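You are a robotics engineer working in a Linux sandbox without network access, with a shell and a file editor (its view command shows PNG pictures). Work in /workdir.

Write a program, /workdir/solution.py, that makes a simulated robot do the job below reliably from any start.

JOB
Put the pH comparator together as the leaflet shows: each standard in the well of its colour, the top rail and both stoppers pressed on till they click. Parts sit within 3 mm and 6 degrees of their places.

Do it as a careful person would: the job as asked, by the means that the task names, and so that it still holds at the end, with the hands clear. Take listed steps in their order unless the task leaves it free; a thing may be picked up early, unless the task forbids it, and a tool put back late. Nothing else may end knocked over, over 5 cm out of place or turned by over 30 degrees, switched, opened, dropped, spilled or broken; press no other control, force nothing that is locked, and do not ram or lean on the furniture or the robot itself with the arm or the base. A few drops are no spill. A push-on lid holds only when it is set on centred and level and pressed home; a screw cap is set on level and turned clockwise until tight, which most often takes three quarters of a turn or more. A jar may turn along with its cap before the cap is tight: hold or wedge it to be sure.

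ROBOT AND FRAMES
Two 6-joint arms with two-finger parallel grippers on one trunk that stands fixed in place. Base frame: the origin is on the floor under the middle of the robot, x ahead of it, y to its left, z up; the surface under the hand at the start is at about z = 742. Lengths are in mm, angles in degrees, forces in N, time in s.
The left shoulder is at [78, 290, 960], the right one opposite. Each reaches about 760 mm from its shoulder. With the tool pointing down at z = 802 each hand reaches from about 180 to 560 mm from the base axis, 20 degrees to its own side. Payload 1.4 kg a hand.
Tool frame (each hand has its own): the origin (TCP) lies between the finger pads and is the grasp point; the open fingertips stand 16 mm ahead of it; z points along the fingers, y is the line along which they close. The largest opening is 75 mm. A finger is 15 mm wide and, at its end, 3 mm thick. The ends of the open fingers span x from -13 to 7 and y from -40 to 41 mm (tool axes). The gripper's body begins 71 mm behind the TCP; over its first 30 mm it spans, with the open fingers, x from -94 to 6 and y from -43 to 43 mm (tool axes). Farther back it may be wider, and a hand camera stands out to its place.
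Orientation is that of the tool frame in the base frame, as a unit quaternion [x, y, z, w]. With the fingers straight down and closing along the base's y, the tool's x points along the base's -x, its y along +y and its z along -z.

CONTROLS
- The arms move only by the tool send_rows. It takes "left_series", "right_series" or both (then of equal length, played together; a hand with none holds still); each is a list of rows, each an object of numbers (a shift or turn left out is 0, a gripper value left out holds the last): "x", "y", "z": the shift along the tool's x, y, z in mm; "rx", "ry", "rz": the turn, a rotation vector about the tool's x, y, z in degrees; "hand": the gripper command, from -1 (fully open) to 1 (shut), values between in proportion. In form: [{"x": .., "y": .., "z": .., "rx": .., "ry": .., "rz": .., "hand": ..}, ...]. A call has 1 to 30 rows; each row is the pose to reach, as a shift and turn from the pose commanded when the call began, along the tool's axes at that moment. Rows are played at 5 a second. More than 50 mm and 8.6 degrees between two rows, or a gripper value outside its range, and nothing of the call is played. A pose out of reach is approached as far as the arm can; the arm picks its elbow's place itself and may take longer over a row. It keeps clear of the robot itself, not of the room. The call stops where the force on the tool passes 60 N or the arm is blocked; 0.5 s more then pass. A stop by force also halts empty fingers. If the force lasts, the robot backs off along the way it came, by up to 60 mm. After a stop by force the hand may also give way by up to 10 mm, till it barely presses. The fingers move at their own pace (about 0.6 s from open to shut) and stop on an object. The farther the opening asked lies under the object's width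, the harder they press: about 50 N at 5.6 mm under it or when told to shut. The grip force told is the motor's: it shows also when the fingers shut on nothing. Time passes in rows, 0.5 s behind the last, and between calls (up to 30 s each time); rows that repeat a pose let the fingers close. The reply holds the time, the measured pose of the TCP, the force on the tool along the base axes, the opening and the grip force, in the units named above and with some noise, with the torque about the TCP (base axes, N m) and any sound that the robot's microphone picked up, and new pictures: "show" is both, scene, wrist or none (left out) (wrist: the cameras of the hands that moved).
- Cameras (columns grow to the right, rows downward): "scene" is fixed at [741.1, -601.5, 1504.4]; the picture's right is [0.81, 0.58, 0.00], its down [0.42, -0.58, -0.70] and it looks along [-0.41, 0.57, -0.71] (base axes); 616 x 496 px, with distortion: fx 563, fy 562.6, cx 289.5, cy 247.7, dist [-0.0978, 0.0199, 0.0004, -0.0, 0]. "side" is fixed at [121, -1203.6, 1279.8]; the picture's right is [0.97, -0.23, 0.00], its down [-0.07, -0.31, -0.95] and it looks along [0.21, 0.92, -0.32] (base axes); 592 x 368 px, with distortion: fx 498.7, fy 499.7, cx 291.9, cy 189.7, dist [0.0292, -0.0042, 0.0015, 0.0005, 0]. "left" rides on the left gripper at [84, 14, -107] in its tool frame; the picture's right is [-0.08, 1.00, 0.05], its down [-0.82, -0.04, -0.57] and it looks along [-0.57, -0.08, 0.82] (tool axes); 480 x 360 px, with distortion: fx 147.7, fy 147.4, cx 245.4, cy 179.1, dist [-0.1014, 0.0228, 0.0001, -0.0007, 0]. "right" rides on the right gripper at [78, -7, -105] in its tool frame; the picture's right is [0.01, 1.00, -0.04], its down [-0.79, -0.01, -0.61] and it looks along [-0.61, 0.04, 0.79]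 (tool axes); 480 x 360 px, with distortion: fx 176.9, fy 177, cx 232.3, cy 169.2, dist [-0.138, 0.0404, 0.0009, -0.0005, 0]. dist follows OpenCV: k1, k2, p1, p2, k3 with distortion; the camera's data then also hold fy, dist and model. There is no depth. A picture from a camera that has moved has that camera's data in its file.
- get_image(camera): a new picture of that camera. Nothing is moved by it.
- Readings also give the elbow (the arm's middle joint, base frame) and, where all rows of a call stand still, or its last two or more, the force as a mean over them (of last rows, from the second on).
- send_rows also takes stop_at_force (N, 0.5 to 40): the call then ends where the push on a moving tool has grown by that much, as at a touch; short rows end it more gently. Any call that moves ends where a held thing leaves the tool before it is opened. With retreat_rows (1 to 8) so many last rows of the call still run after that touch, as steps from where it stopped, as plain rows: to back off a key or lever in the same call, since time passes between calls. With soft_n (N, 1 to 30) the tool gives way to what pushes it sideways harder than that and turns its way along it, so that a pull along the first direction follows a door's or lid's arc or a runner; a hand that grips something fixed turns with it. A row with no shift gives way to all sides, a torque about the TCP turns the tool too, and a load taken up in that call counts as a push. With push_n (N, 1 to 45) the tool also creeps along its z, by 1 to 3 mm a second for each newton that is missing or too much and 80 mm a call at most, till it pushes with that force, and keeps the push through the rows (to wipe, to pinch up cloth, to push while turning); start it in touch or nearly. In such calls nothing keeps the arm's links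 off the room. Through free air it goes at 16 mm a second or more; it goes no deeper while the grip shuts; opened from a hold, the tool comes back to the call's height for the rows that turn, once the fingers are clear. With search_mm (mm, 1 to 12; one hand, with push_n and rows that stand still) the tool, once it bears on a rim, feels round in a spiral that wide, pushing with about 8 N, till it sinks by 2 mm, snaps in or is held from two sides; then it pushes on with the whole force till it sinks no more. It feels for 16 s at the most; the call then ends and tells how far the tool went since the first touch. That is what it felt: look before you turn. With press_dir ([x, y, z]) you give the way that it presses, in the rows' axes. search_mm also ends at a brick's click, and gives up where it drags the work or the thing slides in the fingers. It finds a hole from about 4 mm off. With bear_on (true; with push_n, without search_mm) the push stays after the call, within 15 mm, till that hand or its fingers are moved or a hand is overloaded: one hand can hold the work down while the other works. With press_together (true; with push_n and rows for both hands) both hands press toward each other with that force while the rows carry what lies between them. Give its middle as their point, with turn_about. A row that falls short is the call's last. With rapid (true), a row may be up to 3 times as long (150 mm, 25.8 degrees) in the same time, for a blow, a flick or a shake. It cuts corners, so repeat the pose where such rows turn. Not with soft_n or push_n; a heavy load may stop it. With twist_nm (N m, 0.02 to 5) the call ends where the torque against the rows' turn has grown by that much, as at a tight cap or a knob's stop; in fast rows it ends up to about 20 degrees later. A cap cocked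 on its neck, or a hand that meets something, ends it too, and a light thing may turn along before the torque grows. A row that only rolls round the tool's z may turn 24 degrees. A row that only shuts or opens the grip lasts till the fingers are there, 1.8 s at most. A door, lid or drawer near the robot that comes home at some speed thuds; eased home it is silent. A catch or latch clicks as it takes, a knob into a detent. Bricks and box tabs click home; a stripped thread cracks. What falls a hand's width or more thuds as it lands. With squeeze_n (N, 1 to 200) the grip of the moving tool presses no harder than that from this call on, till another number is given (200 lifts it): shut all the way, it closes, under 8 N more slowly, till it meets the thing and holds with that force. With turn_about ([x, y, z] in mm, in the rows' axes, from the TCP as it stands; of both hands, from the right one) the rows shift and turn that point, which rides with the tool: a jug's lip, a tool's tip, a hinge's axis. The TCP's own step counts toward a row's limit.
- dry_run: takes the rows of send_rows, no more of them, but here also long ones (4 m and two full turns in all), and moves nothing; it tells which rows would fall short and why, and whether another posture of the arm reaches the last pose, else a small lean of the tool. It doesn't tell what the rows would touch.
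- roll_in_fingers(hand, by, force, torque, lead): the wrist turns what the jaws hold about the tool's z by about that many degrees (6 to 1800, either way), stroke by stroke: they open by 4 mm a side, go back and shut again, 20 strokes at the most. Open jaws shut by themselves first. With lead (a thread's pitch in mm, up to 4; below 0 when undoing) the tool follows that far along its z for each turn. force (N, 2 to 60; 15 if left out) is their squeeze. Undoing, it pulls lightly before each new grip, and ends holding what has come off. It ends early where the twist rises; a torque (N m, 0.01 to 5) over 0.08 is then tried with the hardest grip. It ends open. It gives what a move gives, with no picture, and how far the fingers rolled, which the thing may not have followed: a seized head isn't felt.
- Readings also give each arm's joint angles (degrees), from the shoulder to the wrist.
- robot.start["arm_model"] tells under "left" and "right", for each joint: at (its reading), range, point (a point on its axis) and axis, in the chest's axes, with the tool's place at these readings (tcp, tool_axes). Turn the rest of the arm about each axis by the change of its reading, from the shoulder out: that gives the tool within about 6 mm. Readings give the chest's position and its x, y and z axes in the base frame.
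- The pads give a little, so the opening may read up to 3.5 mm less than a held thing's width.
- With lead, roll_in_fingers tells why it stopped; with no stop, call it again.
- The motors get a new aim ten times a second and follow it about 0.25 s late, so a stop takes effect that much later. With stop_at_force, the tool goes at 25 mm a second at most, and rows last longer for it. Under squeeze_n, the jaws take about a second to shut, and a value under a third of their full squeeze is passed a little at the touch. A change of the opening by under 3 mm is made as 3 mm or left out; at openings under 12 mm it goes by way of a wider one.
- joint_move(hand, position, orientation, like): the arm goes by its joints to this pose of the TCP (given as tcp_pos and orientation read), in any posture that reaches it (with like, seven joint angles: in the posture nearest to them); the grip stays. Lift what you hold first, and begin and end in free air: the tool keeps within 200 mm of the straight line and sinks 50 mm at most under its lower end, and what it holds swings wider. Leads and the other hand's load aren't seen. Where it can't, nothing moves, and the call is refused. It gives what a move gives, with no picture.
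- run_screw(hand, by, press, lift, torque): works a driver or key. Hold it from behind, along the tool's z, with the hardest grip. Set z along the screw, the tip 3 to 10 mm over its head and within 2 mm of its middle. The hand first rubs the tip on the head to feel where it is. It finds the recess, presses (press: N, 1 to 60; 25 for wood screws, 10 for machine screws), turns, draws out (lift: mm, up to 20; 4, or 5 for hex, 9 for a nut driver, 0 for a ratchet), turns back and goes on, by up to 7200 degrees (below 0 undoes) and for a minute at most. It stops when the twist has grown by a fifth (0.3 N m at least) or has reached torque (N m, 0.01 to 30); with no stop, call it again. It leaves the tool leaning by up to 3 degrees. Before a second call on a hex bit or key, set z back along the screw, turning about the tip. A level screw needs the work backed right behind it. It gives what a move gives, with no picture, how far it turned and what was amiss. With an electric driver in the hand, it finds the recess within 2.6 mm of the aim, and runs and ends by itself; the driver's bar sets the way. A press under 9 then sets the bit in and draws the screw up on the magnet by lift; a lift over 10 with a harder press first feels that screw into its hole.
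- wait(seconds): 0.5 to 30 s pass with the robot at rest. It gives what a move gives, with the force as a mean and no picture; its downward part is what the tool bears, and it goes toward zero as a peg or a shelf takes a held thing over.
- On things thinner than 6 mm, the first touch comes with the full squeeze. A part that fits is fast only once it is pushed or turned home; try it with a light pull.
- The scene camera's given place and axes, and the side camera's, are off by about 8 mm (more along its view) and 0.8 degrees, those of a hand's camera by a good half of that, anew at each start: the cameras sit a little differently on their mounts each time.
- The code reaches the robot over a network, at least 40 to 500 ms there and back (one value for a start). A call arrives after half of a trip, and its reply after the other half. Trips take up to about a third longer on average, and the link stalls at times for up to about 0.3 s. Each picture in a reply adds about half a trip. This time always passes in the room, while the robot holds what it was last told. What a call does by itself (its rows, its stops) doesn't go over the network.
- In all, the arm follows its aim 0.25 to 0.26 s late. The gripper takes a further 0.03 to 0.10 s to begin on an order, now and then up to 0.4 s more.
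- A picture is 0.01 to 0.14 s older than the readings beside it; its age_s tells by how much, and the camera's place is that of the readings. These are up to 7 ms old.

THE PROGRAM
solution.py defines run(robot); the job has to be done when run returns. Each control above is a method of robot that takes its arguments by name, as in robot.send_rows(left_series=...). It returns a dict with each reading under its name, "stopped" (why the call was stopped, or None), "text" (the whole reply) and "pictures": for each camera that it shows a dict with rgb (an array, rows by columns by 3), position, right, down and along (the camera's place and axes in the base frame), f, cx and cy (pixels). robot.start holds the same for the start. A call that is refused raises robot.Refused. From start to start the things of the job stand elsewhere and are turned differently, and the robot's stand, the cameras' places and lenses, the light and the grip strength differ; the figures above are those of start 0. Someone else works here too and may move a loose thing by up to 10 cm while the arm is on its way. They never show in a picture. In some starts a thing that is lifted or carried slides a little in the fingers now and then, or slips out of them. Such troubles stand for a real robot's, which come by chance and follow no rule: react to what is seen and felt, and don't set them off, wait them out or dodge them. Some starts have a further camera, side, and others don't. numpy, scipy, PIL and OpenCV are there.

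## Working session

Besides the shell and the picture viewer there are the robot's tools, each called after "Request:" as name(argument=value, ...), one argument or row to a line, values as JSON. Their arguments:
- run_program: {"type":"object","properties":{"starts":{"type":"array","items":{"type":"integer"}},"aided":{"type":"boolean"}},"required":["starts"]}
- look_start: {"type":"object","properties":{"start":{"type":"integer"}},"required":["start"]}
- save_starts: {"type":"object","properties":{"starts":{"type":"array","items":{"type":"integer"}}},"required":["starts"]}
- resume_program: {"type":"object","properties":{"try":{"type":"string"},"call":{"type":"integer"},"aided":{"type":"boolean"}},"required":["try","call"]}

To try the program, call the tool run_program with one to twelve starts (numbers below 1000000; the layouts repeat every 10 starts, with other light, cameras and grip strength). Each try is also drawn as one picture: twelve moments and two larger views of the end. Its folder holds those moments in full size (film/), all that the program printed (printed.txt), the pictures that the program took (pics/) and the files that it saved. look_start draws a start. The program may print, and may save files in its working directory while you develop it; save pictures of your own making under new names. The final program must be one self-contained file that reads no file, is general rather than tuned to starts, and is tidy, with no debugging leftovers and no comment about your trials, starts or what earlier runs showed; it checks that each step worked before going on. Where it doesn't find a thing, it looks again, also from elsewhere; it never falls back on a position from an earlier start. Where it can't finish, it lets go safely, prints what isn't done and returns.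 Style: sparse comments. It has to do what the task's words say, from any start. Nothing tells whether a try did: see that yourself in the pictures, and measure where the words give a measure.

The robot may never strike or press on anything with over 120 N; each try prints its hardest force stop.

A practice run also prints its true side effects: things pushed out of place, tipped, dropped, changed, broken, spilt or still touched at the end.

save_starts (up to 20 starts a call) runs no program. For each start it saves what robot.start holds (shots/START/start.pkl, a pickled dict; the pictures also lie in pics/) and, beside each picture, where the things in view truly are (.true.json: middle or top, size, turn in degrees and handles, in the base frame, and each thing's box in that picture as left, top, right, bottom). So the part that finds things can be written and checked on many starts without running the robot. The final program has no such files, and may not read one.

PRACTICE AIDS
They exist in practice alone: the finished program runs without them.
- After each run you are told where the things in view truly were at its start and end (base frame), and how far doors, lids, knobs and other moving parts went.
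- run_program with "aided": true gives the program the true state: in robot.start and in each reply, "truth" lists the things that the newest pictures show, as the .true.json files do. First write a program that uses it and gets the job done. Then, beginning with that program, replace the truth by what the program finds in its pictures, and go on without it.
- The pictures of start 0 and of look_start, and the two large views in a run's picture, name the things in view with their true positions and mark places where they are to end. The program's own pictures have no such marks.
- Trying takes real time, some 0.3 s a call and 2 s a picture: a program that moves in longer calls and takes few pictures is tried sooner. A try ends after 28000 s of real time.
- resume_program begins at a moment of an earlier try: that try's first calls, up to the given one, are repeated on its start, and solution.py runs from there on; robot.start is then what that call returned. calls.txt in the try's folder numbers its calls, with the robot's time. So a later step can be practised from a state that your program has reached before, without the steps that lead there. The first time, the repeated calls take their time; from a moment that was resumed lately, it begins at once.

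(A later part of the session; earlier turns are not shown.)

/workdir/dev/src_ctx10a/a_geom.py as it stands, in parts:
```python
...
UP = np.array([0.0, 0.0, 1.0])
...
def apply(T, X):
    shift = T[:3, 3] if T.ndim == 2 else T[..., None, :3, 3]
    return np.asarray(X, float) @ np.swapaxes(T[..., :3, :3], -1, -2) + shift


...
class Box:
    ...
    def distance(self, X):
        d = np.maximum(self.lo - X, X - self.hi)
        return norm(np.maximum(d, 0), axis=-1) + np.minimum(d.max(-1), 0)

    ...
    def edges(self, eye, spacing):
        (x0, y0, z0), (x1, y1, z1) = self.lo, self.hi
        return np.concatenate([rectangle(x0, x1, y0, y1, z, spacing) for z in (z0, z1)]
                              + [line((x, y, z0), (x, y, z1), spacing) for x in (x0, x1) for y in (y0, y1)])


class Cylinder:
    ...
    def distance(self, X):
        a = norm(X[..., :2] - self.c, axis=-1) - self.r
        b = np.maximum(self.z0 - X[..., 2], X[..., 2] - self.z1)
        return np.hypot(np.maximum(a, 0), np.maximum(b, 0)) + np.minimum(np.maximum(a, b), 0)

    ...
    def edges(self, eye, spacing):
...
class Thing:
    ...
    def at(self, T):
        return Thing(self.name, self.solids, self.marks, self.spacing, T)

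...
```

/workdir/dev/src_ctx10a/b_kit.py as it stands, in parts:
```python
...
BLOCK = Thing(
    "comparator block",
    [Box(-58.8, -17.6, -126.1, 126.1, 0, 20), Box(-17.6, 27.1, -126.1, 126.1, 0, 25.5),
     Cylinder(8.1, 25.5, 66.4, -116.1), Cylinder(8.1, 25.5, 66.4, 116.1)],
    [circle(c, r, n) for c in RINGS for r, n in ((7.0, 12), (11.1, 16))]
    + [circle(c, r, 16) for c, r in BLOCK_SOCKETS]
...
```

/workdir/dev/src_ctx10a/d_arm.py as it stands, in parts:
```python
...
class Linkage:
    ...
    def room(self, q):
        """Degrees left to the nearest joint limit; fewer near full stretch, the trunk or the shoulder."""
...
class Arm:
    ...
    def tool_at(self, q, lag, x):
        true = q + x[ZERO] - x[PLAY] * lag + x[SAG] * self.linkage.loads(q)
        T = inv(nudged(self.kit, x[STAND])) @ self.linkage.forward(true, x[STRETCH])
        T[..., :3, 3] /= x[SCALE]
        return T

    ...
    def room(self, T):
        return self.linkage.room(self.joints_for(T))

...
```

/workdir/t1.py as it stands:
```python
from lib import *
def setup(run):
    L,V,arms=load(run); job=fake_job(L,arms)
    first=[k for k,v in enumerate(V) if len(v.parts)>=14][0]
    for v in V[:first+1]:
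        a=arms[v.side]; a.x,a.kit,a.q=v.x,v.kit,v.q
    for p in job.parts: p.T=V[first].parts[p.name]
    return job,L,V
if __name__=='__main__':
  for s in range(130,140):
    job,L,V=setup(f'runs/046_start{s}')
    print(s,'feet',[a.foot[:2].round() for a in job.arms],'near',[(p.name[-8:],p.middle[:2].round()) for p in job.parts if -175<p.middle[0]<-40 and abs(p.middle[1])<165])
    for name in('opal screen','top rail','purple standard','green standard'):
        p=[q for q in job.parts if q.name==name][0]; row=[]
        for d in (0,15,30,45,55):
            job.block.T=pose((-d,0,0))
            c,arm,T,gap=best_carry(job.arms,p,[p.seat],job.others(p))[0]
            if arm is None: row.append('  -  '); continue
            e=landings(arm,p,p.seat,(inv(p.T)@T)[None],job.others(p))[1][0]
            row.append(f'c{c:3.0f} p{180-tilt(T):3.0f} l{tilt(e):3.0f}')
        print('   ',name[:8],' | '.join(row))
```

```bash
cd /workdir && sed -n 1,330p src/f_job.py
```

```text
# ---------------------------------------------------------------- the job

# The parts in the leaflet's order: name, where its foot ends, and the height of the opening it enters.
STEPS = ([("opal screen", (15.45, 0, 7.5), 25.5)]
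         + [(name + " standard", (0, ring[1], 7.5), 26) for name, ring in zip(HUES, RINGS)]
         + [("top rail", (0, 0, 57.5), 66.4)]
         + [(name + " cell", (-40.3, y, 7.5), 20) for name, y in (("middle", 14.9), ("outer", 74.8))]
         + [(name + " stopper", (-40.3, y, 49), 55.8) for name, y in (("middle", 14.9), ("outer", 74.8))]
         + [("indicator bottle", (-40.3, -67.4, 7.5), 20)])


# Where to aim, try by try, when a part doesn't go in: along the way that the hand leans, and across it.
AIMS = [(0, 0), (-0.9, 0.3), (0.1, -0.9), (0.1, 0.9), (1.2, 0), (-2.1, 0),
        (-0.4, -1.8), (-0.4, 1.8), (2.6, 0), (0, 0), (-3.4, 0)]
BENCH = (-290, -560), (148, 480)
AROUND = (0, 0), (70, 80), (70, -80), (-70, -80), (-70, 80)
# The share of its edges that a part must show to count as seen in its seat.
PROOF = {"screen": 0.38, "standard": 0.38, "rail": 0.31, "cell": 0.235, "stopper": 0.38, "bottle": 0.3}


class Attempt:
    """One try at getting the held part into a spot, guided by a picture taken just over it."""

    def __init__(self, arm, spot, entry, view):
        self.arm, self.part, self.spot, self.entry, self.view = arm, arm.held, spot, entry, view
        self.leaning = spot.depth > 0 and not self.part.round and tilt(entry) > 1

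    def miss(self):
        """Where the part's feet are, from where they are to end."""
        T = inv(self.spot.T) @ nudged(self.arm.tool, self.view.error) @ self.view.grip
        return apply(T, self.part.feet) - apply(self.entry, self.part.feet)

    def tool(self, P):
        """The tool pose that has the part at the opening, moved by P."""
        return nudged(self.spot.T @ pose(self.spot.depth * UP) @ P @ self.entry @ inv(self.view.grip), -self.view.error)

    def poise(self, T, tolerance):
        # A stopper that has dipped into its cell would draw the cell up with it.
        sunk = 5 if self.part.kind == "stopper" else np.inf
        self.arm.settle(T, apply(self.view.grip, self.part.feet), tolerance, 7, sunk)
        print('at', self.miss()[:2 - self.part.round].ravel().round(1), end=' ')  # DBG

    def lower(self, height, enough):
        """Lower the part toward a height. True if it gets under enough."""
        arm, start, drop = self.arm, self.arm.tool, self.miss()[:, 2].mean() - height
        for more in (0, 2, 4):
            if arm.snapped or more and (self.miss()[:, 2].max() < enough or arm.force[2] > 3):
                break
            arm.move(shifted(start, -(drop + more) * UP), pace=3)
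        print('then', self.miss()[:2 - self.part.round].ravel().round(1), round(self.spot.depth), arm.force, end=' ')  # DBG
        return self.miss()[:, 2].max() < enough + 1.5 * self.leaning

    def thread(self, aside, farther):
        """Rub one corner of the screen into the slot, slide it to the slot's end and swing the other one in."""
        arm, depth, inward = self.arm, self.spot.depth, 3.5 + farther
        end = np.sign(self.spot.T[:3, 1] @ (apply(arm.tool, -170 * UP) - self.spot.T[:3, 3]))
        corner = np.array([0, end * self.part.length, 0])

        def tool(x, y, z, lean, dip):
            return self.tool(pose(corner + (x, -end * y, z), about(1, lean) @ about(0, -end * dip)) @ pose(-corner))

        first, last, lean = 0.9 + aside, -6.5, min(0, tilt(self.entry) - 7)
        if not self.leaning and arm.room(tool(last, inward, -4, lean, 2.2)) < 4:
            first, last, lean = -1.4 + aside, 4, 7
        if tilt(self.entry) > 16:
            self.poise(tool(first, farther / 4, 3, 0, 0), 0.9)
            arm.move(tool(first, 0, -2.5, 0, 0), tool(last, 0, -3, 0, -0.7), tool(-1.5, 0, -3.5, 0, -0.7), pace=2)
            print('rub', self.miss().ravel().round(1), end=' ')  # DBG
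            return (abs(self.miss()).max(0) < (1.4, 1.8, depth + 1.5)).all()
        self.poise(tool(first, inward, 3, lean, 2.2), 1.1)
        low = self.leaning - 5
        arm.move(tool(first, inward, -2.5, lean, 2.2), tool(last, inward, -4, lean, 2.2), tool(0, inward, low, 0, 2.2),
                 pace=2)
        print('way', round(lean), self.miss().ravel().round(1), end=' ')  # DBG
        for pull in (4, 8):
            if self.miss()[:, 2].min() < depth - 1.5 < self.miss()[:, 2].max():
                arm.move(tool(0, farther - pull, low, 0, 2.2), tool(0, farther - pull, -7, 0, -pull / 8),
                         tool(0, farther, -7, 0, 0), pace=2)
                print('pull', self.miss().ravel().round(1), end=' ')  # DBG
        return self.miss()[:, 2].max() < depth - 1.5

    def enter(self, along, across):
        """Aim off the middle by so much along and across the hand's heading and go down. True if the part is in."""
        depth, T = self.spot.depth, self.tool(pose(3 * UP))
        if self.part.kind == "screen" and self.spot is self.part.seat:
            inside = self.thread(across, -2.5 * along)
        else:
            along -= 0.9 if self.part.round else 0.3
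            self.poise(shifted(T, along * np.cross(T[:3, 1], UP) + across * T[:3, 1] * [1, 1, 0]), 0.8 if depth else 2)
            if self.miss()[:, 2].min() > depth + 16:
                return False
            if not depth:
                return self.lower(-1.5, 0.5) or self.miss()[:, 2].min() < 7
            if self.leaning:
                return self.lower(depth - 2, depth - 0.7) and abs(self.miss()[:, :2]).max() < 1.4
            inside = self.lower(depth - 5.5, depth - 2.5)
        return inside and (self.leaning or self.lower(-3, 2) or self.miss()[:, 2].mean() < max(depth / 2, 5.5))


class Job:
    def __init__(self, robot):
        self.robot = robot
        self.arms = [Arm(robot, side) for side in ("left", "right")]
        self.parts = [Thing(name, *SHAPES[name.split()[-1]]) for name, _, _ in STEPS]
        self.block = BLOCK.at(pose())
        self.block.spread = np.diag([0.3, 0.3, 0.1]) ** 2
        for part, (_, foot, mouth) in zip(self.parts, STEPS):
            leans = pose(R=about(1, -np.arange(0, 1 if part.round else 28, 3)))
            part.seat = Spot(self.block, pose(foot), mouth - foot[2], leans[:, None] @ turns(part))
            part.merit, part.refuted, part.lost = 0, [], False
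        self.active, self.seated, self.silent, self.drawn = None, [], [], np.zeros(6)

    def others(self, part=None):
        return [RACKS, self.block] + [p for p in self.parts if p is not part and p.T is not None]

    def look(self, arm):
        if self.block.distance(arm.tool[:3, 3]) < 70 and len(arm.sightings) > 8:
            self.block.spread = np.diag([2, 2, 0.7]) ** 2
        view = arm.look(self.block, self.others()[2:])
        for part in self.seated:
            part.T = part.seat.T
        return view

    def use(self, arm):
        if self.active is not arm:
            if self.active:
                self.active.rise()
                self.active.park()
            self.active = arm
            if arm:
                arm.park()

    def view_from(self, choices):
        """A picture from the cheapest of the (cost, arm, tool pose) choices that can be reached."""
        for _, arm, T in sorted(choices, key=lambda choice: choice[0])[:20:5]:
            try:
                self.use(arm)
                arm.travel(arm.above(T, SAFE_Z), None if arm.held else 75)
                return self.look(arm)
            except Setback as setback:
                print(setback)
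        raise Trouble("no hand gets to where it can look")

    # -- finding things

    def find_block(self):
        """The kit's rough place in the base frame, from a fixed camera or else from a hand's first picture."""
        first = self.robot.start["pictures"]
        for camera in [camera for camera in ("scene", "side", "left", "right") if camera in first]:
            pictures = first if camera in ("left", "right") else self.robot.get_image(camera=camera)["pictures"]
            view = View(pictures[camera])
            rings = find_rings(view, (520, 0, 772), 480, range(-40, 41, 2))
            if rings:
                X = view.on_plane(np.array(list(rings.values())), 772)
                step, middle = np.polyfit(np.array(list(rings)) - 3, X, 1)
                return pose(middle - 26 * UP, about(2, heading(step) - 90))
        raise Trouble("no camera shows the block")

    def calibrate(self, arm):
        """Look at the block from postures as unlike each other as can be."""
        self.use(arm)
        T, eye, _ = arm.viewpoints(RINGS[3] - [15, 0, 0], (170, 200, 240, 280), (-25, 0, 25), (-25, 0, 25))
        far = norm(eye - RINGS[3], axis=1)
        keep = (far < max(330, far.min() + 90)) & (T[:, 2, 3] > SAFE_Z + 40)
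        T, far = T[keep], far[keep]
        q = arm.joints_for(T) * [2, 1, 0.7, 1, 1.5, 0.7]
        novelty = -far - 4 * abs(q[:, 5])
        taken, views = [], []
        while len(arm.sightings) < 8:
            if len(taken) == 16:
                raise Trouble(f"the {arm.side} hand's camera can't make out the block")
            taken.append(novelty.argmax())
            try:
                arm.move(T[taken[-1]])
                views.append(self.look(arm))
            except Setback:
                arm.sync()
            novelty = np.min([norm(q - q[k], axis=1) for k in taken], axis=0) - 0.15 * far - 999 * (arm.room(T) < 4)
        return [view for view in views if view.support]

    def scan(self, targets, height):
        """Pictures of the targets, each from the arm that gets nearest over it."""
        shots = {arm: [] for arm in sorted(self.arms, key=lambda arm: arm is not self.active)}
        for target in np.array(targets, float):
            choices = []
            for arm in shots:
                T, eye, angles = arm.viewpoints(target, (height,))
                cost = norm(eye[:, :2] - target[:2], axis=1) + abs(angles[:, 0]) + 4 * abs(angles[:, 2] - 10)
                choices += [(c + 60 * (arm is not self.active), arm, t) for c, t in zip(cost, T)]
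            if choices:
                shots[min(choices, key=lambda choice: choice[0])[1]].append(choices)
        return [self.view_from(choices) for each in shots.values() for choices in each]

    def recognise(self, views, lo, hi, fallen, least):
        """Give poses to the parts that have none, where the views show them between two corners with enough merit."""
        xs, ys = np.arange(max(lo[0], BENCH[0][0]), min(hi[0], BENCH[1][0])), np.arange(lo[1], hi[1])
        missing = {kind: [p for p in self.parts if p.kind == kind and p.T is None] for kind in SHAPES}
        hues = [HUES[part.name.split()[0]] for part in missing["standard"]]
        # A stopper and the lower half of a cell look alike, so these two kinds compete for their places.
        for kinds in ["rail"], ["screen"], ["bottle"], ["standard"], ["stopper", "cell"]:
            found = [(*find, missing[kind]) for kind in kinds for part in missing[kind][:1]
                     for find in candidates(part, views, self.others(), xs, ys, fallen or kind == "stopper")]
            for merit, T, near, wanted in sorted(found, key=lambda find: -find[0]):
                if wanted and merit > least + 0.1 * (not wanted[0].round) and is_free(wanted[0].at(T), self.others()):
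                    hue = colour(near, wanted[0].at(T), 0.65 * wanted[0].height, self.others())[0]
                    if kind != "standard" or abs(wrap(hue - hues)).min() < 25:
                        part = wanted.pop(0)
                        part.hue, part.T, part.merit = hue, T, merit
        sort_standards([p for p in self.parts if p.kind == "standard" and p not in self.seated])

    def survey(self, height):
        zigzag = [(x, y, 20) for k, y in enumerate(range(-420, 400, 125)) for x in (30, -90, -200)[::(-1) ** k]]
        return self.scan(zigzag, height)

    def prepare(self):
        for arm in self.arms:
            arm.park()
        kit = self.find_block()
        views = []
        for arm in self.arms:
            arm.kit = kit
            views += self.calibrate(arm)
        self.recognise(views + self.survey(235), *BENCH, False, 0.15)
        for part in self.parts:
            if part.T is None:
                self.search(part)

    def search(self, part):
        """Find a part anew, first near its last place and then everywhere."""
        views, looked, sweeps, least = [], [], [(205, 0.15), (260, 0.12), (230, 0.09)], None
        while part.T is not None or sweeps:
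            if part.T is None:
                height, least = sweeps.pop(0)
                views += self.survey(height)
                self.recognise(views, *BENCH, True, least)
            elif len(looked) < 3 and all(norm(part.middle - place) > 110 for place in looked):
                looked.append(part.middle)
                (x, y, _), part.T = part.middle, None
                views += self.scan([(np.clip(x + dx, -210, 90), y + dy, 20) for dx, dy in AROUND], 235)
                area = BENCH if least else ((x - 230, y - 260), (x + 230, y + 260))
                self.recognise(views, *area, True, least or 0.28)
            else:
                break
        if part.T is None:
            raise Trouble(f"the {part.name} is nowhere to be seen")
        print('found', part.middle.round(), round(tilt(part.T)), round(heading(part.T[:3, 1]) - 90))  # DBG

    def face_block(self, eye):
        """A picture of the block from about that point of its frame; failing that, from higher up."""
        for rise in (0, 70, 140):
            choices = []
            for arm in [arm for arm in self.arms if arm.held] or self.arms:
                target = apply(self.block.T, (0, eye[1] / 2, 45))
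                T, eyes, angles = arm.viewpoints(target, range(150, 301, 25), sides=(-15, 0, 15))
                cost = norm(eyes - apply(self.block.T, eye) - rise * UP, axis=1) + abs(angles[:, 2] - 10)
                choices += [(c + 40 * (arm is not self.active), arm, t) for c, t in zip(cost, T)]
            view = self.view_from(choices)
            if view.support:
                return view
        raise Trouble("the block can't be made out")

    # -- carrying

    def confirm(self, part, view):
        """Update a loose part's pose from a close view. False if it doesn't show there."""
        doubt = (3, 3, 0, 0, 0, 3) if part.round else (3, 0.2, 0.3, 0, 0, 1)
        shifts = itertools.product((-6, 0, 6), (0, -6, 6) if part.round else (0,))
        guesses = [((x, y, 0, 0, 0, 0), doubt, 0.05 * bool(x or y)) for x, y in shifts]
        axes = pose(part.middle, about(2, heading(part.T[:3, 1]) - 90))
        T, support = refit(part, [view], self.others(part), axes, guesses)
        print('check', offset(T, part.T)[[0, 1, 5]].round(1), round(support, 2), round(view.support, 2), end=' ')  # DBG
        moved = norm(apply(T, part.feet) - apply(part.T, part.feet), axis=1).max()
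        part.T = T
        return support > min(0.22, 0.55 * part.merit) + 0.015 * moved and (part.round or moved < 4)

    def pick(self, arm, part, T, gap):
        self.use(arm)
        arm.grip = inv(T) @ part.T
        over = arm.above(shifted(T, 35 * UP), OVER_Z)
        arm.travel(over, gap)
        arm.settle(over, [TIP], 2)
        view = self.look(arm)
        if not self.confirm(part, view):
            raise Setback("it isn't where it was")
        T = nudged(part.T @ inv(arm.grip), -view.error)
        arm.move(shifted(T, 20 * UP), pace=15)
        if not arm.settle(T, [TIP], 1.3, 7):
            raise Setback("the fingers don't get down round it")
        arm.fingers(0)
        if not arm.clasps(part):
            arm.fingers(gap)
            raise Setback("it wasn't between the fingers")
        part.refuted.clear()
        arm.hold(part, inv(nudged(arm.tool, view.error)) @ part.T @ inv(arm.grip))
        arm.shift(30 * UP, 8)

    def in_hand(self, arm):
        """A picture that tells where the block is and how the part sits between the fingers."""
        part, view = arm.held, self.look(arm)
        guesses = [((0, y, 0, 0, 0, 0), (0.5, 1, 0.5, 0.7, 0.5, 0.5), 0.02 * abs(y)) for y in (0, -1.5, 1.5)]
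        farthest = 15 if part.kind in ("cell", "bottle") else 5 * part.round
        slides = [(-slide * view.tool[2, :3], 0.08) for slide in np.arange(farthest, 0, -2.5)]
        if arm.felt_slide.any():
            slides.append((-arm.felt_slide, 0.08))
        seen_slide = slid_by(view, part.at(view.tool @ arm.grip)) if part.kind == "standard" else 0
        if seen_slide > 2.5:
            slides.append((-seen_slide * arm.grip[:3, 2], 0))
        guesses += [((*shift, 0, 0, 0), (1, 1, 1, 0.7, 0.5, 0.5), handicap) for shift, handicap in slides]
        T, _ = refit(part.at(view.tool @ arm.grip), [view], self.others(part), view.tool, guesses)
        view.grip = inv(view.tool) @ T
        print('\n  in hand', offset(view.grip @ inv(arm.grip), pose()).round(1), round(_, 2), round(view.support, 2), end=' ')  # DBG
        return view

    def line_up(self, arm, spot):
        """Bring the held part over a spot, following the block if that was moved. Returns the entry to use."""
        for _ in range(3):
            holds = inv(arm.grip) @ pose(grid((0, -2, 2), (0,), (0, -2)).T)
            costs, entries = landings(arm, arm.held, spot, holds, self.others(arm.held))
            if costs.min() == np.inf:
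                break
            entry = entries[np.isfinite(costs).argmax()]
            print('  lean', round(tilt(entry)), end=' ')  # DBG
            planned, T = spot.T, spot.T @ entry @ inv(arm.grip)
            arm.travel(shifted(T, spot.over * UP))
            arm.settle(shifted(T, spot.over * UP), apply(arm.grip, arm.held.feet), 2)
            view = self.look(arm)
            if spot.base is RACKS or view.support and norm(offset(spot.T, planned)) < 8:
                arm.move(shifted(T, (spot.depth + 14) * UP), pace=10)
                return entry
            self.face_block((-100, 0, 220))
```

```bash
cd /workdir && sed -n 331,640p src/f_job.py; cat lib.py; cat src/z_dev.py; cat fin.sh b.sh an.sh
```

```text
            if not arm.held:
                break
        raise Setback("it can't be lined up with its place")

    def regrip(self, arm, entry):
        """Stand the screen on the wells between loosened fingers, so that it is held level at a known height."""
        part, goal = arm.held, self.block.T @ pose(RINGS[3] - (2, 0, 0)) @ entry
        T = goal @ inv(arm.grip)
        arm.move(shifted(T, 25 * UP), shifted(T, -2 * UP), pace=4)
        arm.held = None
        arm.fingers(13)
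        arm.fingers(0)
        if not arm.clasps(part):
            raise Setback("it got away from the fingers")
        arm.hold(part, inv(arm.tool) @ T)
        print('regrip', offset(inv(arm.tool) @ T, pose()).round(1), end=' ')  # DBG
        arm.shift(14 * UP, 8)
        arm.move(shifted(part.seat.T @ entry @ inv(arm.grip), (part.seat.depth + 14) * UP), pace=8)

    def put(self, arm, spot):
        """Set the held part into a spot and let go."""
        part, entry = arm.held, self.line_up(arm, spot)
        for k, (along, across) in enumerate(AIMS):
            view = self.in_hand(arm)
            attempt = Attempt(arm, spot, entry, view)
            if abs(attempt.miss()[:, :2]).max() > 15 or not (view.support or spot.base is RACKS):
                print('!! no longer under it')  # DBG
                entry = self.line_up(arm, spot)
                continue
            if attempt.enter(along, across) or arm.snapped:
                break
            # A touch well over the opening shows that the part has slid in the fingers.
            miss = attempt.miss()
            early, touched = miss[:, 2].min() - spot.depth, arm.force[2] > 2.5 and abs(miss[:, :2]).max() < 8
            arm.shift((14 - min(early, 0)) * UP, 8)
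            if part.kind == "screen":
                if spot is part.seat and tilt(entry) < 10 and (early > 3 or k in (3, 7)):
                    self.regrip(arm, entry)
            elif 3 < early < 18 and touched:
                slide = -(early - 1) * view.tool[2, :3]
                arm.grip, arm.felt_slide = shifted(view.grip, slide), arm.felt_slide + slide
        else:
            raise Setback("it won't go in")
        print('\n  released, block', offset(self.block.T, pose())[[0, 1, 5]].round(1))  # DBG
        self.release(attempt)

    def release(self, attempt):
        """Let go of a part in its spot and draw clear."""
        arm, part, spot, entry = attempt.arm, attempt.part, attempt.spot, attempt.entry
        arm.held, part.T = None, spot.T @ spot.rest
        # A part let go askew needs room to fall level past the lower finger.
        askew = bool(abs(arm.tool[2, 1]) > 0.25)
        gaps = arm.gap + np.array([7] + [13] * bool(part.round or askew) + [20, 26, 32] * (askew and not part.round))
        free = np.array([clearance(apply(arm.tool, hand_points(arm, gap)), self.others(part)) for gap in gaps])
        arm.fingers(gaps[0] + tilt(entry) / 6 if attempt.leaning else gaps[free > min(3, free[0] - 0.2)].max())
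        if attempt.leaning and not arm.snapped:
            arm.shift(spot.T[:3, 0] * (3 - entry[0, 2] * (part.height - 8)), 2)
        elif askew:
            arm.shunned.append(arm.q)
            arm.shift(-22 * arm.tool[:3, 2], 3)
        arm.rise()

    def set_down(self, arm):
        """Set the held part down as it is, on a free part of the board."""
        part, things = arm.held, self.others(arm.held)
        for place in open_places(things, 20, 30):
            T = pose(place + (arm.hang(arm.tool) + 1) * UP, arm.tool[:3, :3])
            X = np.r_[apply(T @ arm.grip, part.edges(1000 * UP)[:, :3]), apply(T, hand_points(arm, arm.gap + 12))]
            if arm.room(T) > 3 and clearance(X, things) > 0:
                arm.travel(T)
                break
        arm.held = None
        arm.fingers(arm.gap + 12)

    def carry(self, part):
        """Take a part to its seat or a stage nearer; one that won't go in is set aside to be taken anew."""
        cost, target, arm, T, gap = route(self.arms, part, part.seat, self.others(part))
        part.refuted.append(part.T)
        if cost == np.inf:
            return self.shove(part)
        print(part.name, arm.side, round(180 - tilt(T)), round(cost), 'relay' * (target is not part.seat), end=' ')  # DBG
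        self.pick(arm, part, T, gap)
        things = self.others(part)
        for spot in [target, *standing_spots(part, self.block, things), *lying_spots(part, things), target]:
            try:
                self.put(arm, spot)
                return None if spot is part.seat else self.search(part)
            except Setback as setback:
                print('!!', setback)  # DBG
                arm.shunned.append(arm.joints_for(T))
                if not arm.held:
                    raise
        self.set_down(arm)
        raise Setback("it had to be set down on the board")

    # -- pressing and pushing

    def poke(self, point, things, shifts=()):
        """Bring shut fingertips to a point given in the block's frame."""
        planned = self.block.T
        arm, T = best_poke(self.arms, apply(planned, point), things, shifts)
        self.use(arm)
        arm.travel(shifted(T, 22 * UP), 0)
        view = self.look(arm)
        if not view.support or norm(offset(self.block.T, planned)) > 8:
            raise Setback("the block isn't where it was")
        arm.settle(nudged(self.block.T @ inv(planned) @ T, -view.error), [TIP], 1.2, 9)
        return arm

    def press(self, part, y, lift, force):
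        """Press on a part that sits lift over its seat."""
        arm = self.poke(apply(part.seat.local, (0, y, part.height + lift + 4)), self.others())
        arm.shunned.append(arm.q)
        arm.shift(-6 * UP, 3)
        arm.press(TIP, force)
        arm.rise()

    def push(self, part, way, length):
        """Push a part in a level direction with the fingertips."""
        corners, stroke = apply(part.T, part.corners), (length + 5) * way
        point = part.middle - way * (np.ptp(corners @ way) / 2 + 9)
        point[2] = corners[:, 2].min() + 6 if part.round else corners[:, 2].max() - 6
        passed = [thing.at(shifted(thing.T, -k * stroke)) for thing in self.others(part) for k in (0, 0.33, 0.67, 1)]
        arm = self.poke(apply(inv(self.block.T), point), [part, *passed], [stroke])
        arm.shift(stroke, 1.5 + length / 20)
        arm.shift(-10 * way, 4)
        arm.rise()

    def shove(self, part):
        """Slide a part out from beside whatever keeps the fingers off it."""
        things = self.others(part)
        ends = np.outer((0.15, 0.85), UP) * part.height if part.round else part.feet + 0.75 * part.height * UP
        core = apply(part.T, np.linspace(*ends, 25))
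        room = min(part.radius, *(thing.distance(core).min() for thing in things)) - 2
        angles = np.arange(0, 360, {"screen": 180, "rail": 90}.get(part.kind, 30))
        ways = about(2, heading(part.T[:3, 1]) + angles)[:, :, 0]
        pushes = []
        for length, way in itertools.product((30, 45, 60, 75), ways):
            swept = core + np.linspace(0, length + 12, 20)[:, None, None] * way
            moved = part.at(shifted(part.T, length * way))
            if all(t.distance(swept).min() > room for t in things) and moved.middle[0] > min(part.middle[0], -200):
                cost = length if easy_to_take(self.arms, moved, things) else 100 + norm(moved.middle - MIDDLE)
                pushes.append((cost, length, way))
        for _, length, way in sorted(pushes, key=lambda push: push[0]):
            try:
                self.push(part, way, length + 8)
                return self.search(part)
            except Setback as setback:
                print(f"{part.name}: {setback}")
        raise Setback("no hand can take it from there")

    def slide_block(self, point, dip, length):
        """Slide the block along its x with the fingertips, which start at a point of its frame and go down by dip."""
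        way = np.sign(length) * self.block.T[:3, 0]
        try:
            arm = self.poke(point, self.others(), [abs(length) * way])
            start, low = self.block.T, shifted(arm.tool, -dip * UP)
            arm.move(low, shifted(low, abs(length) * way - 0.5 * dip * UP), pace=3)
            print('SLID', arm.side, round(180 - tilt(low)), length, (arm.tool - low)[:3, 3].round(1), arm.force, end=' ')  # DBG
            self.block.T = shifted(start, (arm.tool - low)[:3, 3] * [1, 1, 0] - 5 * way)
            self.block.spread = np.diag([5, 5, 4]) ** 2
            arm.shift(-4 * way, 3)
            self.face_block((-100, 0, 220))
            self.drawn += offset(self.block.T, start)
        except Setback as setback:
            print(f"{self.block.name}: {setback}")
            self.face_block((-100, 0, 220))
        print('seen', offset(self.block.T, pose())[[0, 1, 5]].round(1))  # DBG

    def draw_block(self):
        """Draw a block that stands at the edge of the arms' reach a little nearer."""
        waiting = [part for part in self.parts if part not in self.seated and part.T is not None]
        for give in (20, 24, 28):
            handle, length = best_draw(self.arms, self.block, self.drawn, waiting, self.seated)
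            if not length:
                break
            self.slide_block(handle + 5 * UP, 14, -give - length)

    def return_block(self):
        for _ in range(2):
            length = norm(self.drawn[:2])
            if length > 30 and self.block.T[0, 3] < -20:
                self.slide_block((-67, np.clip(self.drawn[5] / SWERVE / length, -30, 30), 11), 0, length + 8)

    def seat_fit(self, part, views):
        """The pose in which a part is seen in its seat or just over it, or None."""
        levels = np.linspace(0, part.seat.depth, int(part.seat.depth / 4) + 2)
        doubt = (0.2, 0.2, 1, 0, 0, 0) if part.round else (0.2, 2, 1, 0.5, 0, 0)
        guesses = [((0, 0, (a + b) / 2, np.degrees((b - a) / 2 / part.length), 0, 0), doubt, 0.03 * bool(a or b))
                   for a, b in (zip(levels, levels) if part.round else itertools.product(levels, levels))]
        T, support = refit(part.at(part.seat.T), views, self.others(part), part.seat.T, guesses)
        if part.kind == "rail":
            support -= max(0, blemishes(part.at(T), views, self.others(part))[0] - 0.35)
        print('  lifts', apply(inv(part.seat.T) @ T, part.feet)[:, 2].round(1), round(support, 2), round(views[-1].support, 2))  # DBG
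        return T if support > PROOF[part.kind] else None

    def secure(self, part):
        """See that a part sits right in its seat, help it down if not, and press it home if it is to click."""
        y, clicks, presses = part.seat.local[1, 3], part.kind in ("rail", "stopper"), 0
        for k in range(9):
            if clicks and any(arm.snapped for arm in self.arms):
                return self.seated.append(part)
            T = self.seat_fit(part, [self.look(self.active)]) if part.round and not k else None
            if T is None or T[2, 3] > part.seat.T[2, 3] + 2.5:
                views = [self.face_block(eye) for eye in ((-110, y - 50, 230), (-110, y + 50, 180))]
                T = self.seat_fit(part, views)
            if T is None:
                self.recheck(y, views)
                raise Setback("it isn't in its place")
            part.T, lifts = T, apply(inv(part.seat.T) @ T, part.feet)[:, 2]
            end = np.sign(lifts[1] - lifts[0])
            if lifts.max() < 3 and (not clicks or presses == 5):
                self.silent += [part] * clicks
                return self.seated.append(part)
            try:
                if part.kind == "screen" and lifts.max() > part.seat.depth - 4 > lifts.min():
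                    self.push(part, -end * part.seat.T[:3, 1], 9 + k)
                elif clicks and lifts.max() < 4.5:
                    self.press(part, (0, 0.6, -0.6)[k % 3] * part.feet[1, 1], lifts.max(), 56)
                    presses += 1
                elif k < 2:
                    self.press(part, 0.5 * end * part.feet[1, 1], lifts.max(), 8)
                else:
                    return
            except Setback as setback:
                print(f"{part.name}: {setback}")

    def recheck(self, y, views):
        """Strike off the loose parts near y that no longer show in their seats."""
        loose = "cell" if any(part.kind == "rail" for part in self.seated) else "standard"
        for part in [part for part in self.seated if part.kind == loose and abs(part.seat.local[1, 3] - y) < 35]:
            if self.seat_fit(part, views) is None:
                self.seated.remove(part)
                part.lost = True

    def advance(self, part):
        """One go at a part: find it if need be, carry it and see to its seat."""
        if part.lost or part.T is None:
            self.search(part)
        part.lost = False
        for step in self.carry, self.secure:
            try:
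                if step == self.carry or norm((part.T - part.seat.T)[:2, 3]) < 8:
                    step(part)
            except Setback as setback:
                print(f"{part.name}: {setback}")
                self.active.shunned.append(self.active.q)
                part.lost = True

    def assemble(self):
        goes, place = [], None
        while len(self.seated) < len(self.parts):
            part = next(part for part in self.parts if part not in self.seated)
            if goes.count(part) == 12:
                raise Trouble(f"the {part.name} couldn't be put in")
            if [part] != goes[-1:]:
                for arm in self.arms:
                    arm.snapped, arm.shunned = False, []
            if place is None or norm(offset(self.block.T, place)) > 15:
                self.draw_block()
                place = self.block.T
            goes.append(part)
            self.advance(part)
            if part in self.seated:
                part.T = part.seat.T

    def inspect(self):
        """The parts not seen in their seats. The screen is hidden by now, and the cells show by their stoppers."""
        views = [self.face_block((-150, y, 170)) for y in (-90, 0, 90)]
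        fits = {part: self.seat_fit(part, views) for part in self.seated if part.kind not in ("screen", "cell")}
        return [part for part, T in fits.items()
                if T is None or part.kind != "standard" and T[2, 3] > part.seat.T[2, 3] + 3]

    def withdraw(self):
        if self.active and self.active.held:
            self.set_down(self.active)
        self.use(None)


def run(robot):
    job, unsure = Job(robot), []
    DEV['job'] = job  # DBG
    try:
        job.prepare()
        job.assemble()
        job.return_block()
        unsure = job.inspect()
    except (Trouble, robot.Refused, np.linalg.LinAlgError) as trouble:
        print(f"Stopped: {trouble}.")
    try:
        job.withdraw()
    except Trouble as trouble:
        print(f"The hands may not be clear: {trouble}.")
    undone = [part.name for part in job.parts if part in unsure + job.silent or part not in job.seated]
    print("Not in place: " + ", ".join(undone) if undone else "The comparator is put together.")
    DEV['summary'] = ' '.join(undone[:2]) or 'DONE'  # DBG
import glob,pickle,sys,json
for f in sorted(glob.glob('/workdir/src/[a-w]_*.py')): exec(compile(open(f).read(),f,'exec'))
from PIL import Image
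from tr import truth
np.set_printoptions(suppress=True,precision=2,linewidth=200)
SURVEYS={s:f'runs/009_start{s}' for s in (0,2,3,4,5,7,9)}; SURVEYS.update({1:'runs/008_start1',6:'runs/007_start6',8:'runs/007_start8'})
class FakeRobot:
    def __init__(s,start): s.start=start
def load(run):
    L=pickle.load(open(run+'/log.pkl','rb'))
    arms={s:Arm(FakeRobot(L['log'][0][2]),s) for s in('left','right')}
    views=[]
    for d in L['views']:
        v=View(L['log'][d['i']][2]['pictures'][d['side']]); a=arms[d['side']]
        a.x,a.gap,a.kit,a.bracket=d['x'],d['gap'],d['kit'],d['bracket']
        v.mask=a.hand_mask(v); v.__dict__.update(d); views.append(v)
    return L,views,arms
def draw(v,things,S=3,box=None,others=(),gamma=1,col=(0,255,0)):
    im=(255*(v.image/255)**gamma).astype(np.uint8)
    if box is None: box=(0,0,*v.size)
    l,t,r,b=map(int,box)
    M=np.array([[S,0,(0.5-l)*S-0.5],[0,S,(0.5-t)*S-0.5]],float)
    im=cv2.warpAffine(im,M,(int((r-l)*S),int((b-t)*S)),flags=cv2.INTER_CUBIC)
    for th in things:
        X=apply(th.T,th.edges(v.eye)[:,:3]); X=X[v.sees(X,others)]
        for u in v.project(X): cv2.circle(im,tuple(((u@M[:,:2].T+M[:,2])*16).round().astype(int).tolist()),12,col,-1,cv2.LINE_AA,4)
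    return im
def around(v,X,half):
    u=v.project(np.array(X,float)).round(); h=np.broadcast_to(half,2); return (*(u-h),*(u+h))
def sheet(ims,cols,out='v/a.png',labels=None):
    h=max(i.shape[0] for i in ims); w=max(i.shape[1] for i in ims)
    M=np.zeros((h*((len(ims)+cols-1)//cols),w*cols,3),np.uint8)
    for k,i in enumerate(ims):
        i=np.ascontiguousarray(np.clip(i,0,255).astype(np.uint8))
        if i.ndim==2: i=np.dstack([i]*3)
        if labels: cv2.putText(i,str(labels[k]),(2,11),0,0.4,(0,0,0),3); cv2.putText(i,str(labels[k]),(2,11),0,0.4,(255,255,0),1)
        M[k//cols*h:k//cols*h+i.shape[0],k%cols*w:k%cols*w+i.shape[1]]=i
    Image.fromarray(M).save(out)
def all_edges(th,eye):
    e=apply(inv(th.T),eye); E=np.concatenate([s.edges(e,th.spacing) for s in th.solids]+th.marks)
    return np.c_[apply(th.T,E[:,:3]),E[:,3:]@th.T[:3,:3].T]
def fit_shape(make,p,views,others=(),reaches=(4,3,2,2),prior=3,maxd=400):
    p=np.array(p,float);p0=p.copy()
    for reach in reaches:
        H=np.eye(len(p))/np.square(prior); b=H@(p0-p); th=make(p); ths=[make(p+1e-4*e) for e in np.eye(len(p))]
        for v in views:
            E=all_edges(th,v.eye); ok=v.sees(E[:,:3],others)&~th.hides(v.eye,E[:,:3],-0.25)&(norm(E[:,:3]-v.eye,axis=1)<maxd)
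            if ok.sum()<5: continue
            u,n,w=v.match(E[ok,:3],E[ok,3:],reach)
            r=((v.project(E[ok,:3])-u)*n).sum(1); w=w/(1+(r/(0.22*reach))**2)
            try: A=np.array([(((v.project(all_edges(t,v.eye)[ok,:3])-u)*n).sum(1)-r)/1e-4 for t in ths]).T
            except IndexError: continue
            H+=A.T@(A*w[:,None])/.36; b-=A.T@(w*r)/.36
        p=p+np.linalg.solve(H,b)
    return p,np.sqrt(np.diag(inv(H)))
def replay(run,others=()):
    L=pickle.load(open(run+'/log.pkl','rb')); R=FakeRobot(L['log'][0][2])
    arms={s:Arm(R,s) for s in('left','right')}; views=[]
    for d in L['views']:
        a=arms[d['side']]; a.q,a.lag,a.gap,a.kit=d['q'],d['lag'],d['gap'],d['kit']
        R.get_image=lambda camera: L['log'][d['i']][2]
        before=a.tool; v=a.look(others); v.before=before; v.side=d['side']; v.q=a.q; v.lag=a.lag; views.append(v)
    return L,views,arms
BLK={0:(472,-25,6),1:(588,94,8),2:(585,-156,-2),3:(607,12,4),4:(466,26,14),5:(517,-71,7),6:(486,7,10),7:(528,-205,-7),8:(461,-59,-1),9:(586,-240,-9)}
def survey(s):
    L,V,arms=load(SURVEYS[s]); P,X=pickle.load(open(f'v/rep{s}.pkl','rb'))
    for v,(T,sup) in zip(V,P): v.T,v.support=T,sup
    for k in arms: arms[k].x=X[k]
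    return V,arms
def kit_truth(s):
    T=truth(s%10); sc=[t for t in T if t['name']=='top rail'][0]['size'][0]/250
    z0=[t for t in T if t['name']=='opal screen'][0]['foot_top_z'][0]
    x,y,a=BLK[s%10]; K=pose((x,y,z0),about(2,a))@pose((15.85*sc,0,0))
    return [(t['name'],apply(inv(K),[*t['centre'][:2],t['foot_top_z'][0]])/sc,wrap(t['yaw']-a-90,180)) for t in T if 'bo' not in t['name'].split()[-1][:2] and 'block' not in t['name'] or 'bottle' in t['name']]
def extra(o): return [l for l in o['text'].split('\n') if not l.startswith(('left_','right_','chest','clock','left joints','right joints'))]
def thing(n,T): return Thing(n,*SHAPES[n.split()[-1]]).at(T)
def posed(v,n): return thing(n,v.tool@v.grip if v.held==n else v.parts[n])
def others_in(v,n=None): return [RACKS,BLOCK.at(v.block)]+[thing(k,T) for k,T in v.parts.items() if k!=n]
def fake_job(L,arms):
    job=Job(FakeRobot(L['log'][0][2])); job.arms=list(arms.values()); return job
def history(L,word):
    last={}
    for i,(n,k,o) in enumerate(L['log']):
        for t in o.get('truth') or []:
            if word in t['name']:
                key=(tuple(t['centre']),t['yaw'],t['tilt'])
                if key not in last: print(i,o.get('clock'),t['name'],key)
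                last[key]=1
def kit_frame(L):
    T=L['log'][0][2]['truth']; b=[t for t in T if 'block' in t['name']][0]
    sc=[t for t in T if t['name']=='top rail'][0]['size'][0]/250
    return pose((*b['centre'][:2],b['foot_top_z'][0]),about(2,b['yaw']+90))@pose((15.85*sc,0,0)),sc
def true_at(L,i,word):
    K,sc=kit_frame(L)
    return [((apply(inv(K),t['centre'])/sc).round(),t['yaw'],t['tilt']) for t in L['log'][i][2].get('truth') or [] if word in t['name']]
def sv(n):
    D,start=pickle.load(open(f'v/sv/{n}.pkl','rb')); S=[]
    for d in D:
        v=View.__new__(View); v.__dict__.update(d); v.image=v.image.astype(np.float32); S.append(v)
    return S,Job(FakeRobot(start))
def svs():
    out={}
    for f in sorted(glob.glob('v/sv/*.pkl')): out[int(f[:-4].split('start')[1])]=f[5:-4]
    return sorted(out.items())
Thing.refuted=[]
Thing.seat=Spot(RACKS,pose((900,0,0)),0,np.eye(4))

DEV = {}
main = globals().get("main", run)


def run(robot):
    import pickle, traceback, time
    np.set_printoptions(suppress=True, precision=2, linewidth=220, legacy='1.25')
    for c in ("scene", "left", "right"):
        if c not in robot.start["pictures"]:
            o = robot.wait(seconds=0.5)
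            robot.start.update({k: v for k, v in o.items() if k not in ("pictures", "truth")})
            robot.start["pictures"].update(robot.get_image(camera=c)["pictures"])
    log = [("start", {}, robot.start)]

    class Spy:
        start, Refused = robot.start, robot.Refused

        def __getattr__(self, name):
            def call(**k):
                o = getattr(robot, name)(**k)
                log.append((name, k, o))
                ex = [l for l in o['text'].split('\n') if l and not l.startswith(('left', 'right', 'chest', 'clock', 'stops so far', 'stopped'))]
                if name != 'get_image' and (ex or o['stopped']): print('<<', len(log) - 1, name, (o['stopped'] or '')[:75], *ex, '>>')
                return o
            return call
    DEV['log'] = log
    views, moves = [], []
    look, send = Arm.look, Arm.send

    def spy_look(self, *a, **k):
        v = look(self, *a, **k)
        v.index = len(log) - 1
        views.append(dict(i=len(log) - 1, side=self.side, T=v.T, tool=v.tool, q=self.q, lag=self.lag, x=self.x, gap=self.gap, support=v.support, kit=self.kit, model=self.tool, bracket=self.bracket,
                          held=self.held and self.held.name, grip=self.grip, block=a[0].T, parts={p.name: p.T for p in a[1]}))
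        return v

    def spy_send(self, commands, *a, **k):
        q0 = self.q
        o = send(self, commands, *a, **k)
        moves.append(dict(i=len(log) - 1, side=self.side, q0=q0, cmd=np.array(commands), q=self.q, loads=self.linkage.loads(self.q), synced=self.synced, tool=self.tool, force=self.force))
        return o
    Arm.look, Arm.send = spy_look, spy_send
    t0 = time.process_time()
    import contextlib
    with open('out.txt', 'w') as fh:
        try:
            with contextlib.redirect_stdout(fh):
                main(Spy())
        except BaseException:
            fh.write(traceback.format_exc())
            print(traceback.format_exc()[-130:])
    print(DEV.get('summary', ''), end=' ')
    print('cpu', round(time.process_time() - t0), 'pics', len(views))
    pickle.dump(dict(log=log, views=views, moves=moves, notes=DEV.get('notes')), open("log.pkl", "wb"))
cd /workdir; cat src/[a-w]_*.py | grep -v '# DBG$' > solution.py; python3 -m py_compile solution.py; wc -l solution.py
cd /workdir; cat src/[a-w]_*.py src/${1:-x_exp}.py src/z_dev.py > solution.py; python3 -m py_compile solution.py
python3 st.py $1
for d in runs/$1*; do echo "== ${d#runs/} snaps $(grep -c 'heard: snap' $d/out.txt)"; sh o.sh ${d#runs/} | grep -oE '(!!|[a-z]+ [a-z]+: (it|the|no)|[a-z]+ hand:|found|heard: [^s]|regrip|Stopped|Not in|Trace).*' | cut -c1-90 | uniq -c | head -${2:-12} | tr -s ' ' | tr '\n' '|'; echo; done
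```

```bash
cd /workdir && export OMP_NUM_THREADS=1 OPENBLAS_NUM_THREADS=1; python3 t3.py runs/050_start132 runs/050_start152; cat > t4.py <<'E'
from t1 import *
for run in sys.argv[1:]:
    job,L,V=setup(run)
    k=[k for k,v in enumerate(V) if v.held=='opal screen'][0]; v=V[k]
    a=[a for a in job.arms if a.side==v.side][0]; a.x=v.x; sc=job.parts[0]; B=BLOCK.at(V[k-1].block)
    E=np.concatenate([s.edges(UP,4) for s in sc.solids])[:,:3]
    for m in L['moves']:
        if V[k-1].i<m['i']<v.i:
            Ts=a.tool_at(m['cmd'],0,a.x)
            d=[B.distance(apply(T@v.grip,E)).min() for T in Ts]
            if min(d)<10:
                print(m['i'])
                for T,q,dd in zip(Ts,m['cmd'],d): print(T[:3,3].round(),q.round(),apply(T@v.grip,sc.feet).round().ravel(),round(dd),a.linkage.room(q).round(1))
E
python3 t4.py runs/050_start152
```

```text
runs/050_start132 [(113, array([-15. ,  -0.7,  -5.2]), np.float64(0.75)), (116, array([-15. ,  -0.7,  -5.2]), np.float64(0.65)), (128, array([-15. ,  -0.7,  -5.2]), 0), (131, array([-20.8,  40.1,  -7.2]), np.float64(0.73))]
114 28 False screen 51 hand 82 [-157. -241.   90.] [0.8 0.7 0.9]
115 10 False screen 83 hand 91 [-155. -240.   91.] [0.1 0.7 1.8]
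117 6 False screen 80 hand 75 [-157. -241.   65.] [-0.5  0.1  2.1]
118 10 False screen 66 hand 76 [-156. -240.   45.] [-0.6  0.7  1.2]
120 9 True screen 66 hand 71 [-158. -239.   74.] [ 0.3  0.  -2.8]
121 11 True screen 73 hand 93 [-160. -239.  139.] [ 0.5  0.5 -2.2]
123 50 True screen -3 hand 50 [ -1.  -6. 118.] [ 8.5 -0.3 -0.1]
124 10 True screen 10 hand 39 [ -2.  -6. 107.] [ 2.2 -0.3  1.2]
125 10 True screen 12 hand 44 [  1.  -7. 124.] [-1.3  0.9  0.5]
126 10 True screen 11 hand 42 [ -4.  -8. 112.] [-6.2  0.1 -0.6]
127 10 True screen 13 hand 43 [  0.  -7. 121.] [-3.  -0.9  0.1]
runs/050_start152 [(135, array([-15.1,  -0.8,  -3.3]), np.float64(0.71)), (139, array([-15.1,  -0.8,  -3.3]), np.float64(0.66)), (149, array([-15.1,  -0.8,  -3.3]), 0), (152, array([-26.3,  40.2,  -7. ]), np.float64(0.67))]
136 28 False screen 54 hand 86 [-158. -240.   89.] [-0.3  0.6  1.5]
137 10 False screen 86 hand 97 [-155. -239.   90.] [0.6 0.6 1. ]
138 10 False screen 87 hand 97 [-158. -239.   89.] [0.8 0.4 1.5]
140 6 False screen 81 hand 83 [-157. -239.   65.] [0.2 0.7 1.9]
141 10 False screen 69 hand 80 [-157. -239.   45.] [-0.5  0.6  1.8]
143 9 True screen 69 hand 76 [-160. -239.   73.] [ 0.5  0.3 -2.2]
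144 11 True screen 77 hand 97 [-164. -239.  138.] [-0.7  0.6 -2.4]
146 51 True screen -7 hand 37 [ -2.  -6. 114.] [-6.9 -0.3 -0.3]
147 10 True screen 11 hand 37 [ -1.  -7. 112.] [2.  0.  0.7]
148 10 True screen 12 hand 39 [ -1.  -6. 117.] [-2.4 -0.5  0.3]
146
[-164. -239.  133.] [ -2.  28.  97.  57. 132.  92.] [-168. -341.   85. -166. -144.   92.] 112 25.9
[-164. -238.  132.] [ -2.  29.  97.  57. 132.  91.] [-166. -340.   84. -167. -143.   92.] 112 26.6
[-163. -237.  132.] [ -2.  29.  96.  57. 131.  90.] [-164. -338.   82. -167. -141.   93.] 113 27.7
[-161. -235.  132.] [ -2.  29.  96.  57. 130.  89.] [-162. -335.   81. -168. -139.   94.] 114 29.3
[-159. -233.  131.] [ -2.  30.  95.  57. 129.  87.] [-159. -332.   78. -170. -136.   96.] 116 29.6
[-157. -230.  131.] [ -2.  30.  94.  57. 128.  84.] [-155. -328.   76. -171. -133.   98.] 117 29.2
[-155. -227.  130.] [ -2.  31.  92.  58. 127.  82.] [-150. -323.   73. -173. -129.  100.] 119 28.7
[-152. -223.  130.] [ -2.  32.  91.  58. 125.  79.] [-145. -318.   69. -175. -126.  103.] 121 28.1
[-149. -219.  129.] [ -2.  32.  89.  59. 124.  75.] [-139. -312.   66. -177. -122.  106.] 122 27.5
[-145. -207.  129.] [ -1.  33.  88.  59. 122.  72.] [-130. -296.   62. -180. -111.  110.] 119 26.8
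[-141. -202.  129.] [ -1.  34.  86.  60. 120.  68.] [-124. -288.   58. -182. -108.  114.] 118 26.0
[-137. -197.  128.] [ -1.  36.  84.  60. 118.  64.] [-117. -279.   54. -185. -105.  118.] 116 25.2
[-134. -192.  128.] [ -1.  37.  82.  61. 116.  60.] [-111. -270.   50. -187. -103.  123.] 112 24.4
[-130. -186.  128.] [ -1.  38.  80.  61. 113.  55.] [-103. -259.   46. -189. -102.  127.] 107 23.5
[-126. -181.  127.] [ -1.  39.  77.  62. 111.  51.] [ -96. -248.   42. -192. -101.  132.] 101 22.6
[-121. -175.  127.] [ -1.  41.  75.  63. 108.  46.] [ -89. -236.   39. -193. -101.  137.] 93 21.6
[-117. -169.  127.] [ -1.  42.  72.  64. 106.  41.] [ -82. -223.   35. -194. -101.  142.] 84 20.7
[-112. -163.  127.] [ -1.  44.  70.  64. 103.  36.] [ -74. -210.   32. -195. -103.  146.] 74 19.6
[-108. -156.  127.] [ -0.  45.  67.  65. 101.  31.] [ -67. -196.   30. -195. -105.  150.] 63 18.6
[-103. -150.  127.] [-0. 46. 65. 66. 98. 26.] [ -61. -181.   27. -194. -109.  153.] 52 17.6
[ -98. -143.  127.] [ 0. 48. 62. 67. 95. 21.] [ -54. -166.   26. -193. -112.  155.] 39 16.5
[ -93. -137.  127.] [ 0. 49. 59. 68. 92. 15.] [ -48. -151.   25. -190. -116.  157.] 24 15.5
[ -88. -130.  127.] [ 1. 51. 57. 68. 89. 10.] [ -42. -135.   24. -187. -121.  157.] 8 14.4
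[ -83. -123.  126.] [ 1. 52. 54. 69. 87.  5.] [ -36. -119.   24. -182. -125.  157.] -7 13.4
[ -78. -117.  126.] [ 1. 54. 52. 70. 84. -0.] [ -31. -103.   25. -177. -129.  155.] -2 12.3
[ -73. -110.  126.] [ 2. 55. 49. 71. 81. -6.] [ -26.  -87.   26. -170. -133.  153.] -1 11.3
[ -68. -103.  126.] [  2.  57.  47.  71.  78. -11.] [ -22.  -71.   28. -163. -137.  150.] 1 10.4
[-63. -95. 126.] [  2.  58.  44.  72.  75. -16.] [ -19.  -55.   30. -155. -139.  146.] 4 9.4
[-58. -88. 125.] [  3.  59.  42.  73.  73. -21.] [ -15.  -40.   33. -146. -141.  141.] 7 8.6
[-53. -81. 125.] [  3.  60.  40.  73.  70. -26.] [ -13.  -25.   36. -136. -142.  136.] 10 7.7
[-48. -74. 125.] [  3.  61.  38.  74.  67. -30.] [ -11.  -11.   40. -126. -142.  131.] 14 7.0
[-44. -67. 125.] [  3.  62.  36.  74.  65. -35.] [  -9.    2.   44. -116. -142.  126.] 18 6.3
[-40. -60. 126.] [  4.  63.  35.  74.  62. -40.] [  -7.   15.   48. -105. -140.  120.] 22 5.7
[-36. -53. 126.] [  4.  64.  34.  75.  60. -44.] [  -6.   27.   52.  -95. -137.  115.] 26 5.2
[-32. -46. 126.] [  4.  65.  33.  75.  58. -48.] [  -5.   38.   57.  -84. -134.  110.] 31 4.7
[-22. -39. 127.] [  4.  65.  32.  73.  56. -52.] [   4.   50.   62.  -67. -129.  104.] 36 4.3
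[-18. -33. 127.] [  4.  66.  31.  73.  54. -56.] [   4.   59.   66.  -57. -125.  101.] 37 4.1
[-15. -27. 128.] [  5.  66.  30.  73.  52. -59.] [   4.   68.   70.  -48. -120.   97.] 32 3.8
[-13. -21. 128.] [  5.  66.  30.  72.  50. -62.] [   3.   76.   74.  -40. -116.   94.] 28 3.7
[-10. -16. 129.] [  5.  67.  30.  72.  49. -65.] [   3.   83.   77.  -32. -111.   92.] 25 3.6
[ -8. -12. 130.] [  5.  67.  30.  72.  47. -67.] [   3.   89.   81.  -25. -106.   90.] 24 3.6
[-13.  -9. 121.] [  5.  67.  32.  72.  46. -70.] [  -6.   93.   74.  -27. -103.   80.] 14 4.3
[-12.  -6. 122.] [  5.  67.  32.  71.  45. -71.] [  -6.   97.   76.  -22. -100.   79.] 13 4.3
[-11.  -3. 122.] [  5.  67.  32.  71.  44. -73.] [ -6. 100.  78. -18. -97.  78.] 13 4.3
[-10.  -1. 123.] [  5.  67.  32.  71.  44. -74.] [ -6. 103.  79. -15. -94.  77.] 13 4.3
[ -9.   0. 123.] [  5.  67.  32.  71.  43. -75.] [ -6. 104.  80. -14. -93.  77.] 14 4.3
[ -9.   1. 123.] [  5.  67.  32.  71.  43. -75.] [ -7. 105.  80. -13. -92.  77.] 14 4.3
[ -8.   1. 112.] [  5.  68.  32.  70.  43. -73.] [ -4. 106.  70. -15. -91.  66.] 3 4.4
[  1.   3. 111.] [  5.  70.  29.  69.  43. -73.] [  6. 107.  69.  -4. -90.  64.] 7 3.5
[  1.   3. 111.] [  5.  70.  29.  69.  43. -73.] [  6. 107.  69.  -4. -90.  64.] 7 3.5
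[  1.   3. 111.] [  5.  70.  29.  69.  43. -73.] [  6. 107.  69.  -4. -90.  64.] 7 3.5
```

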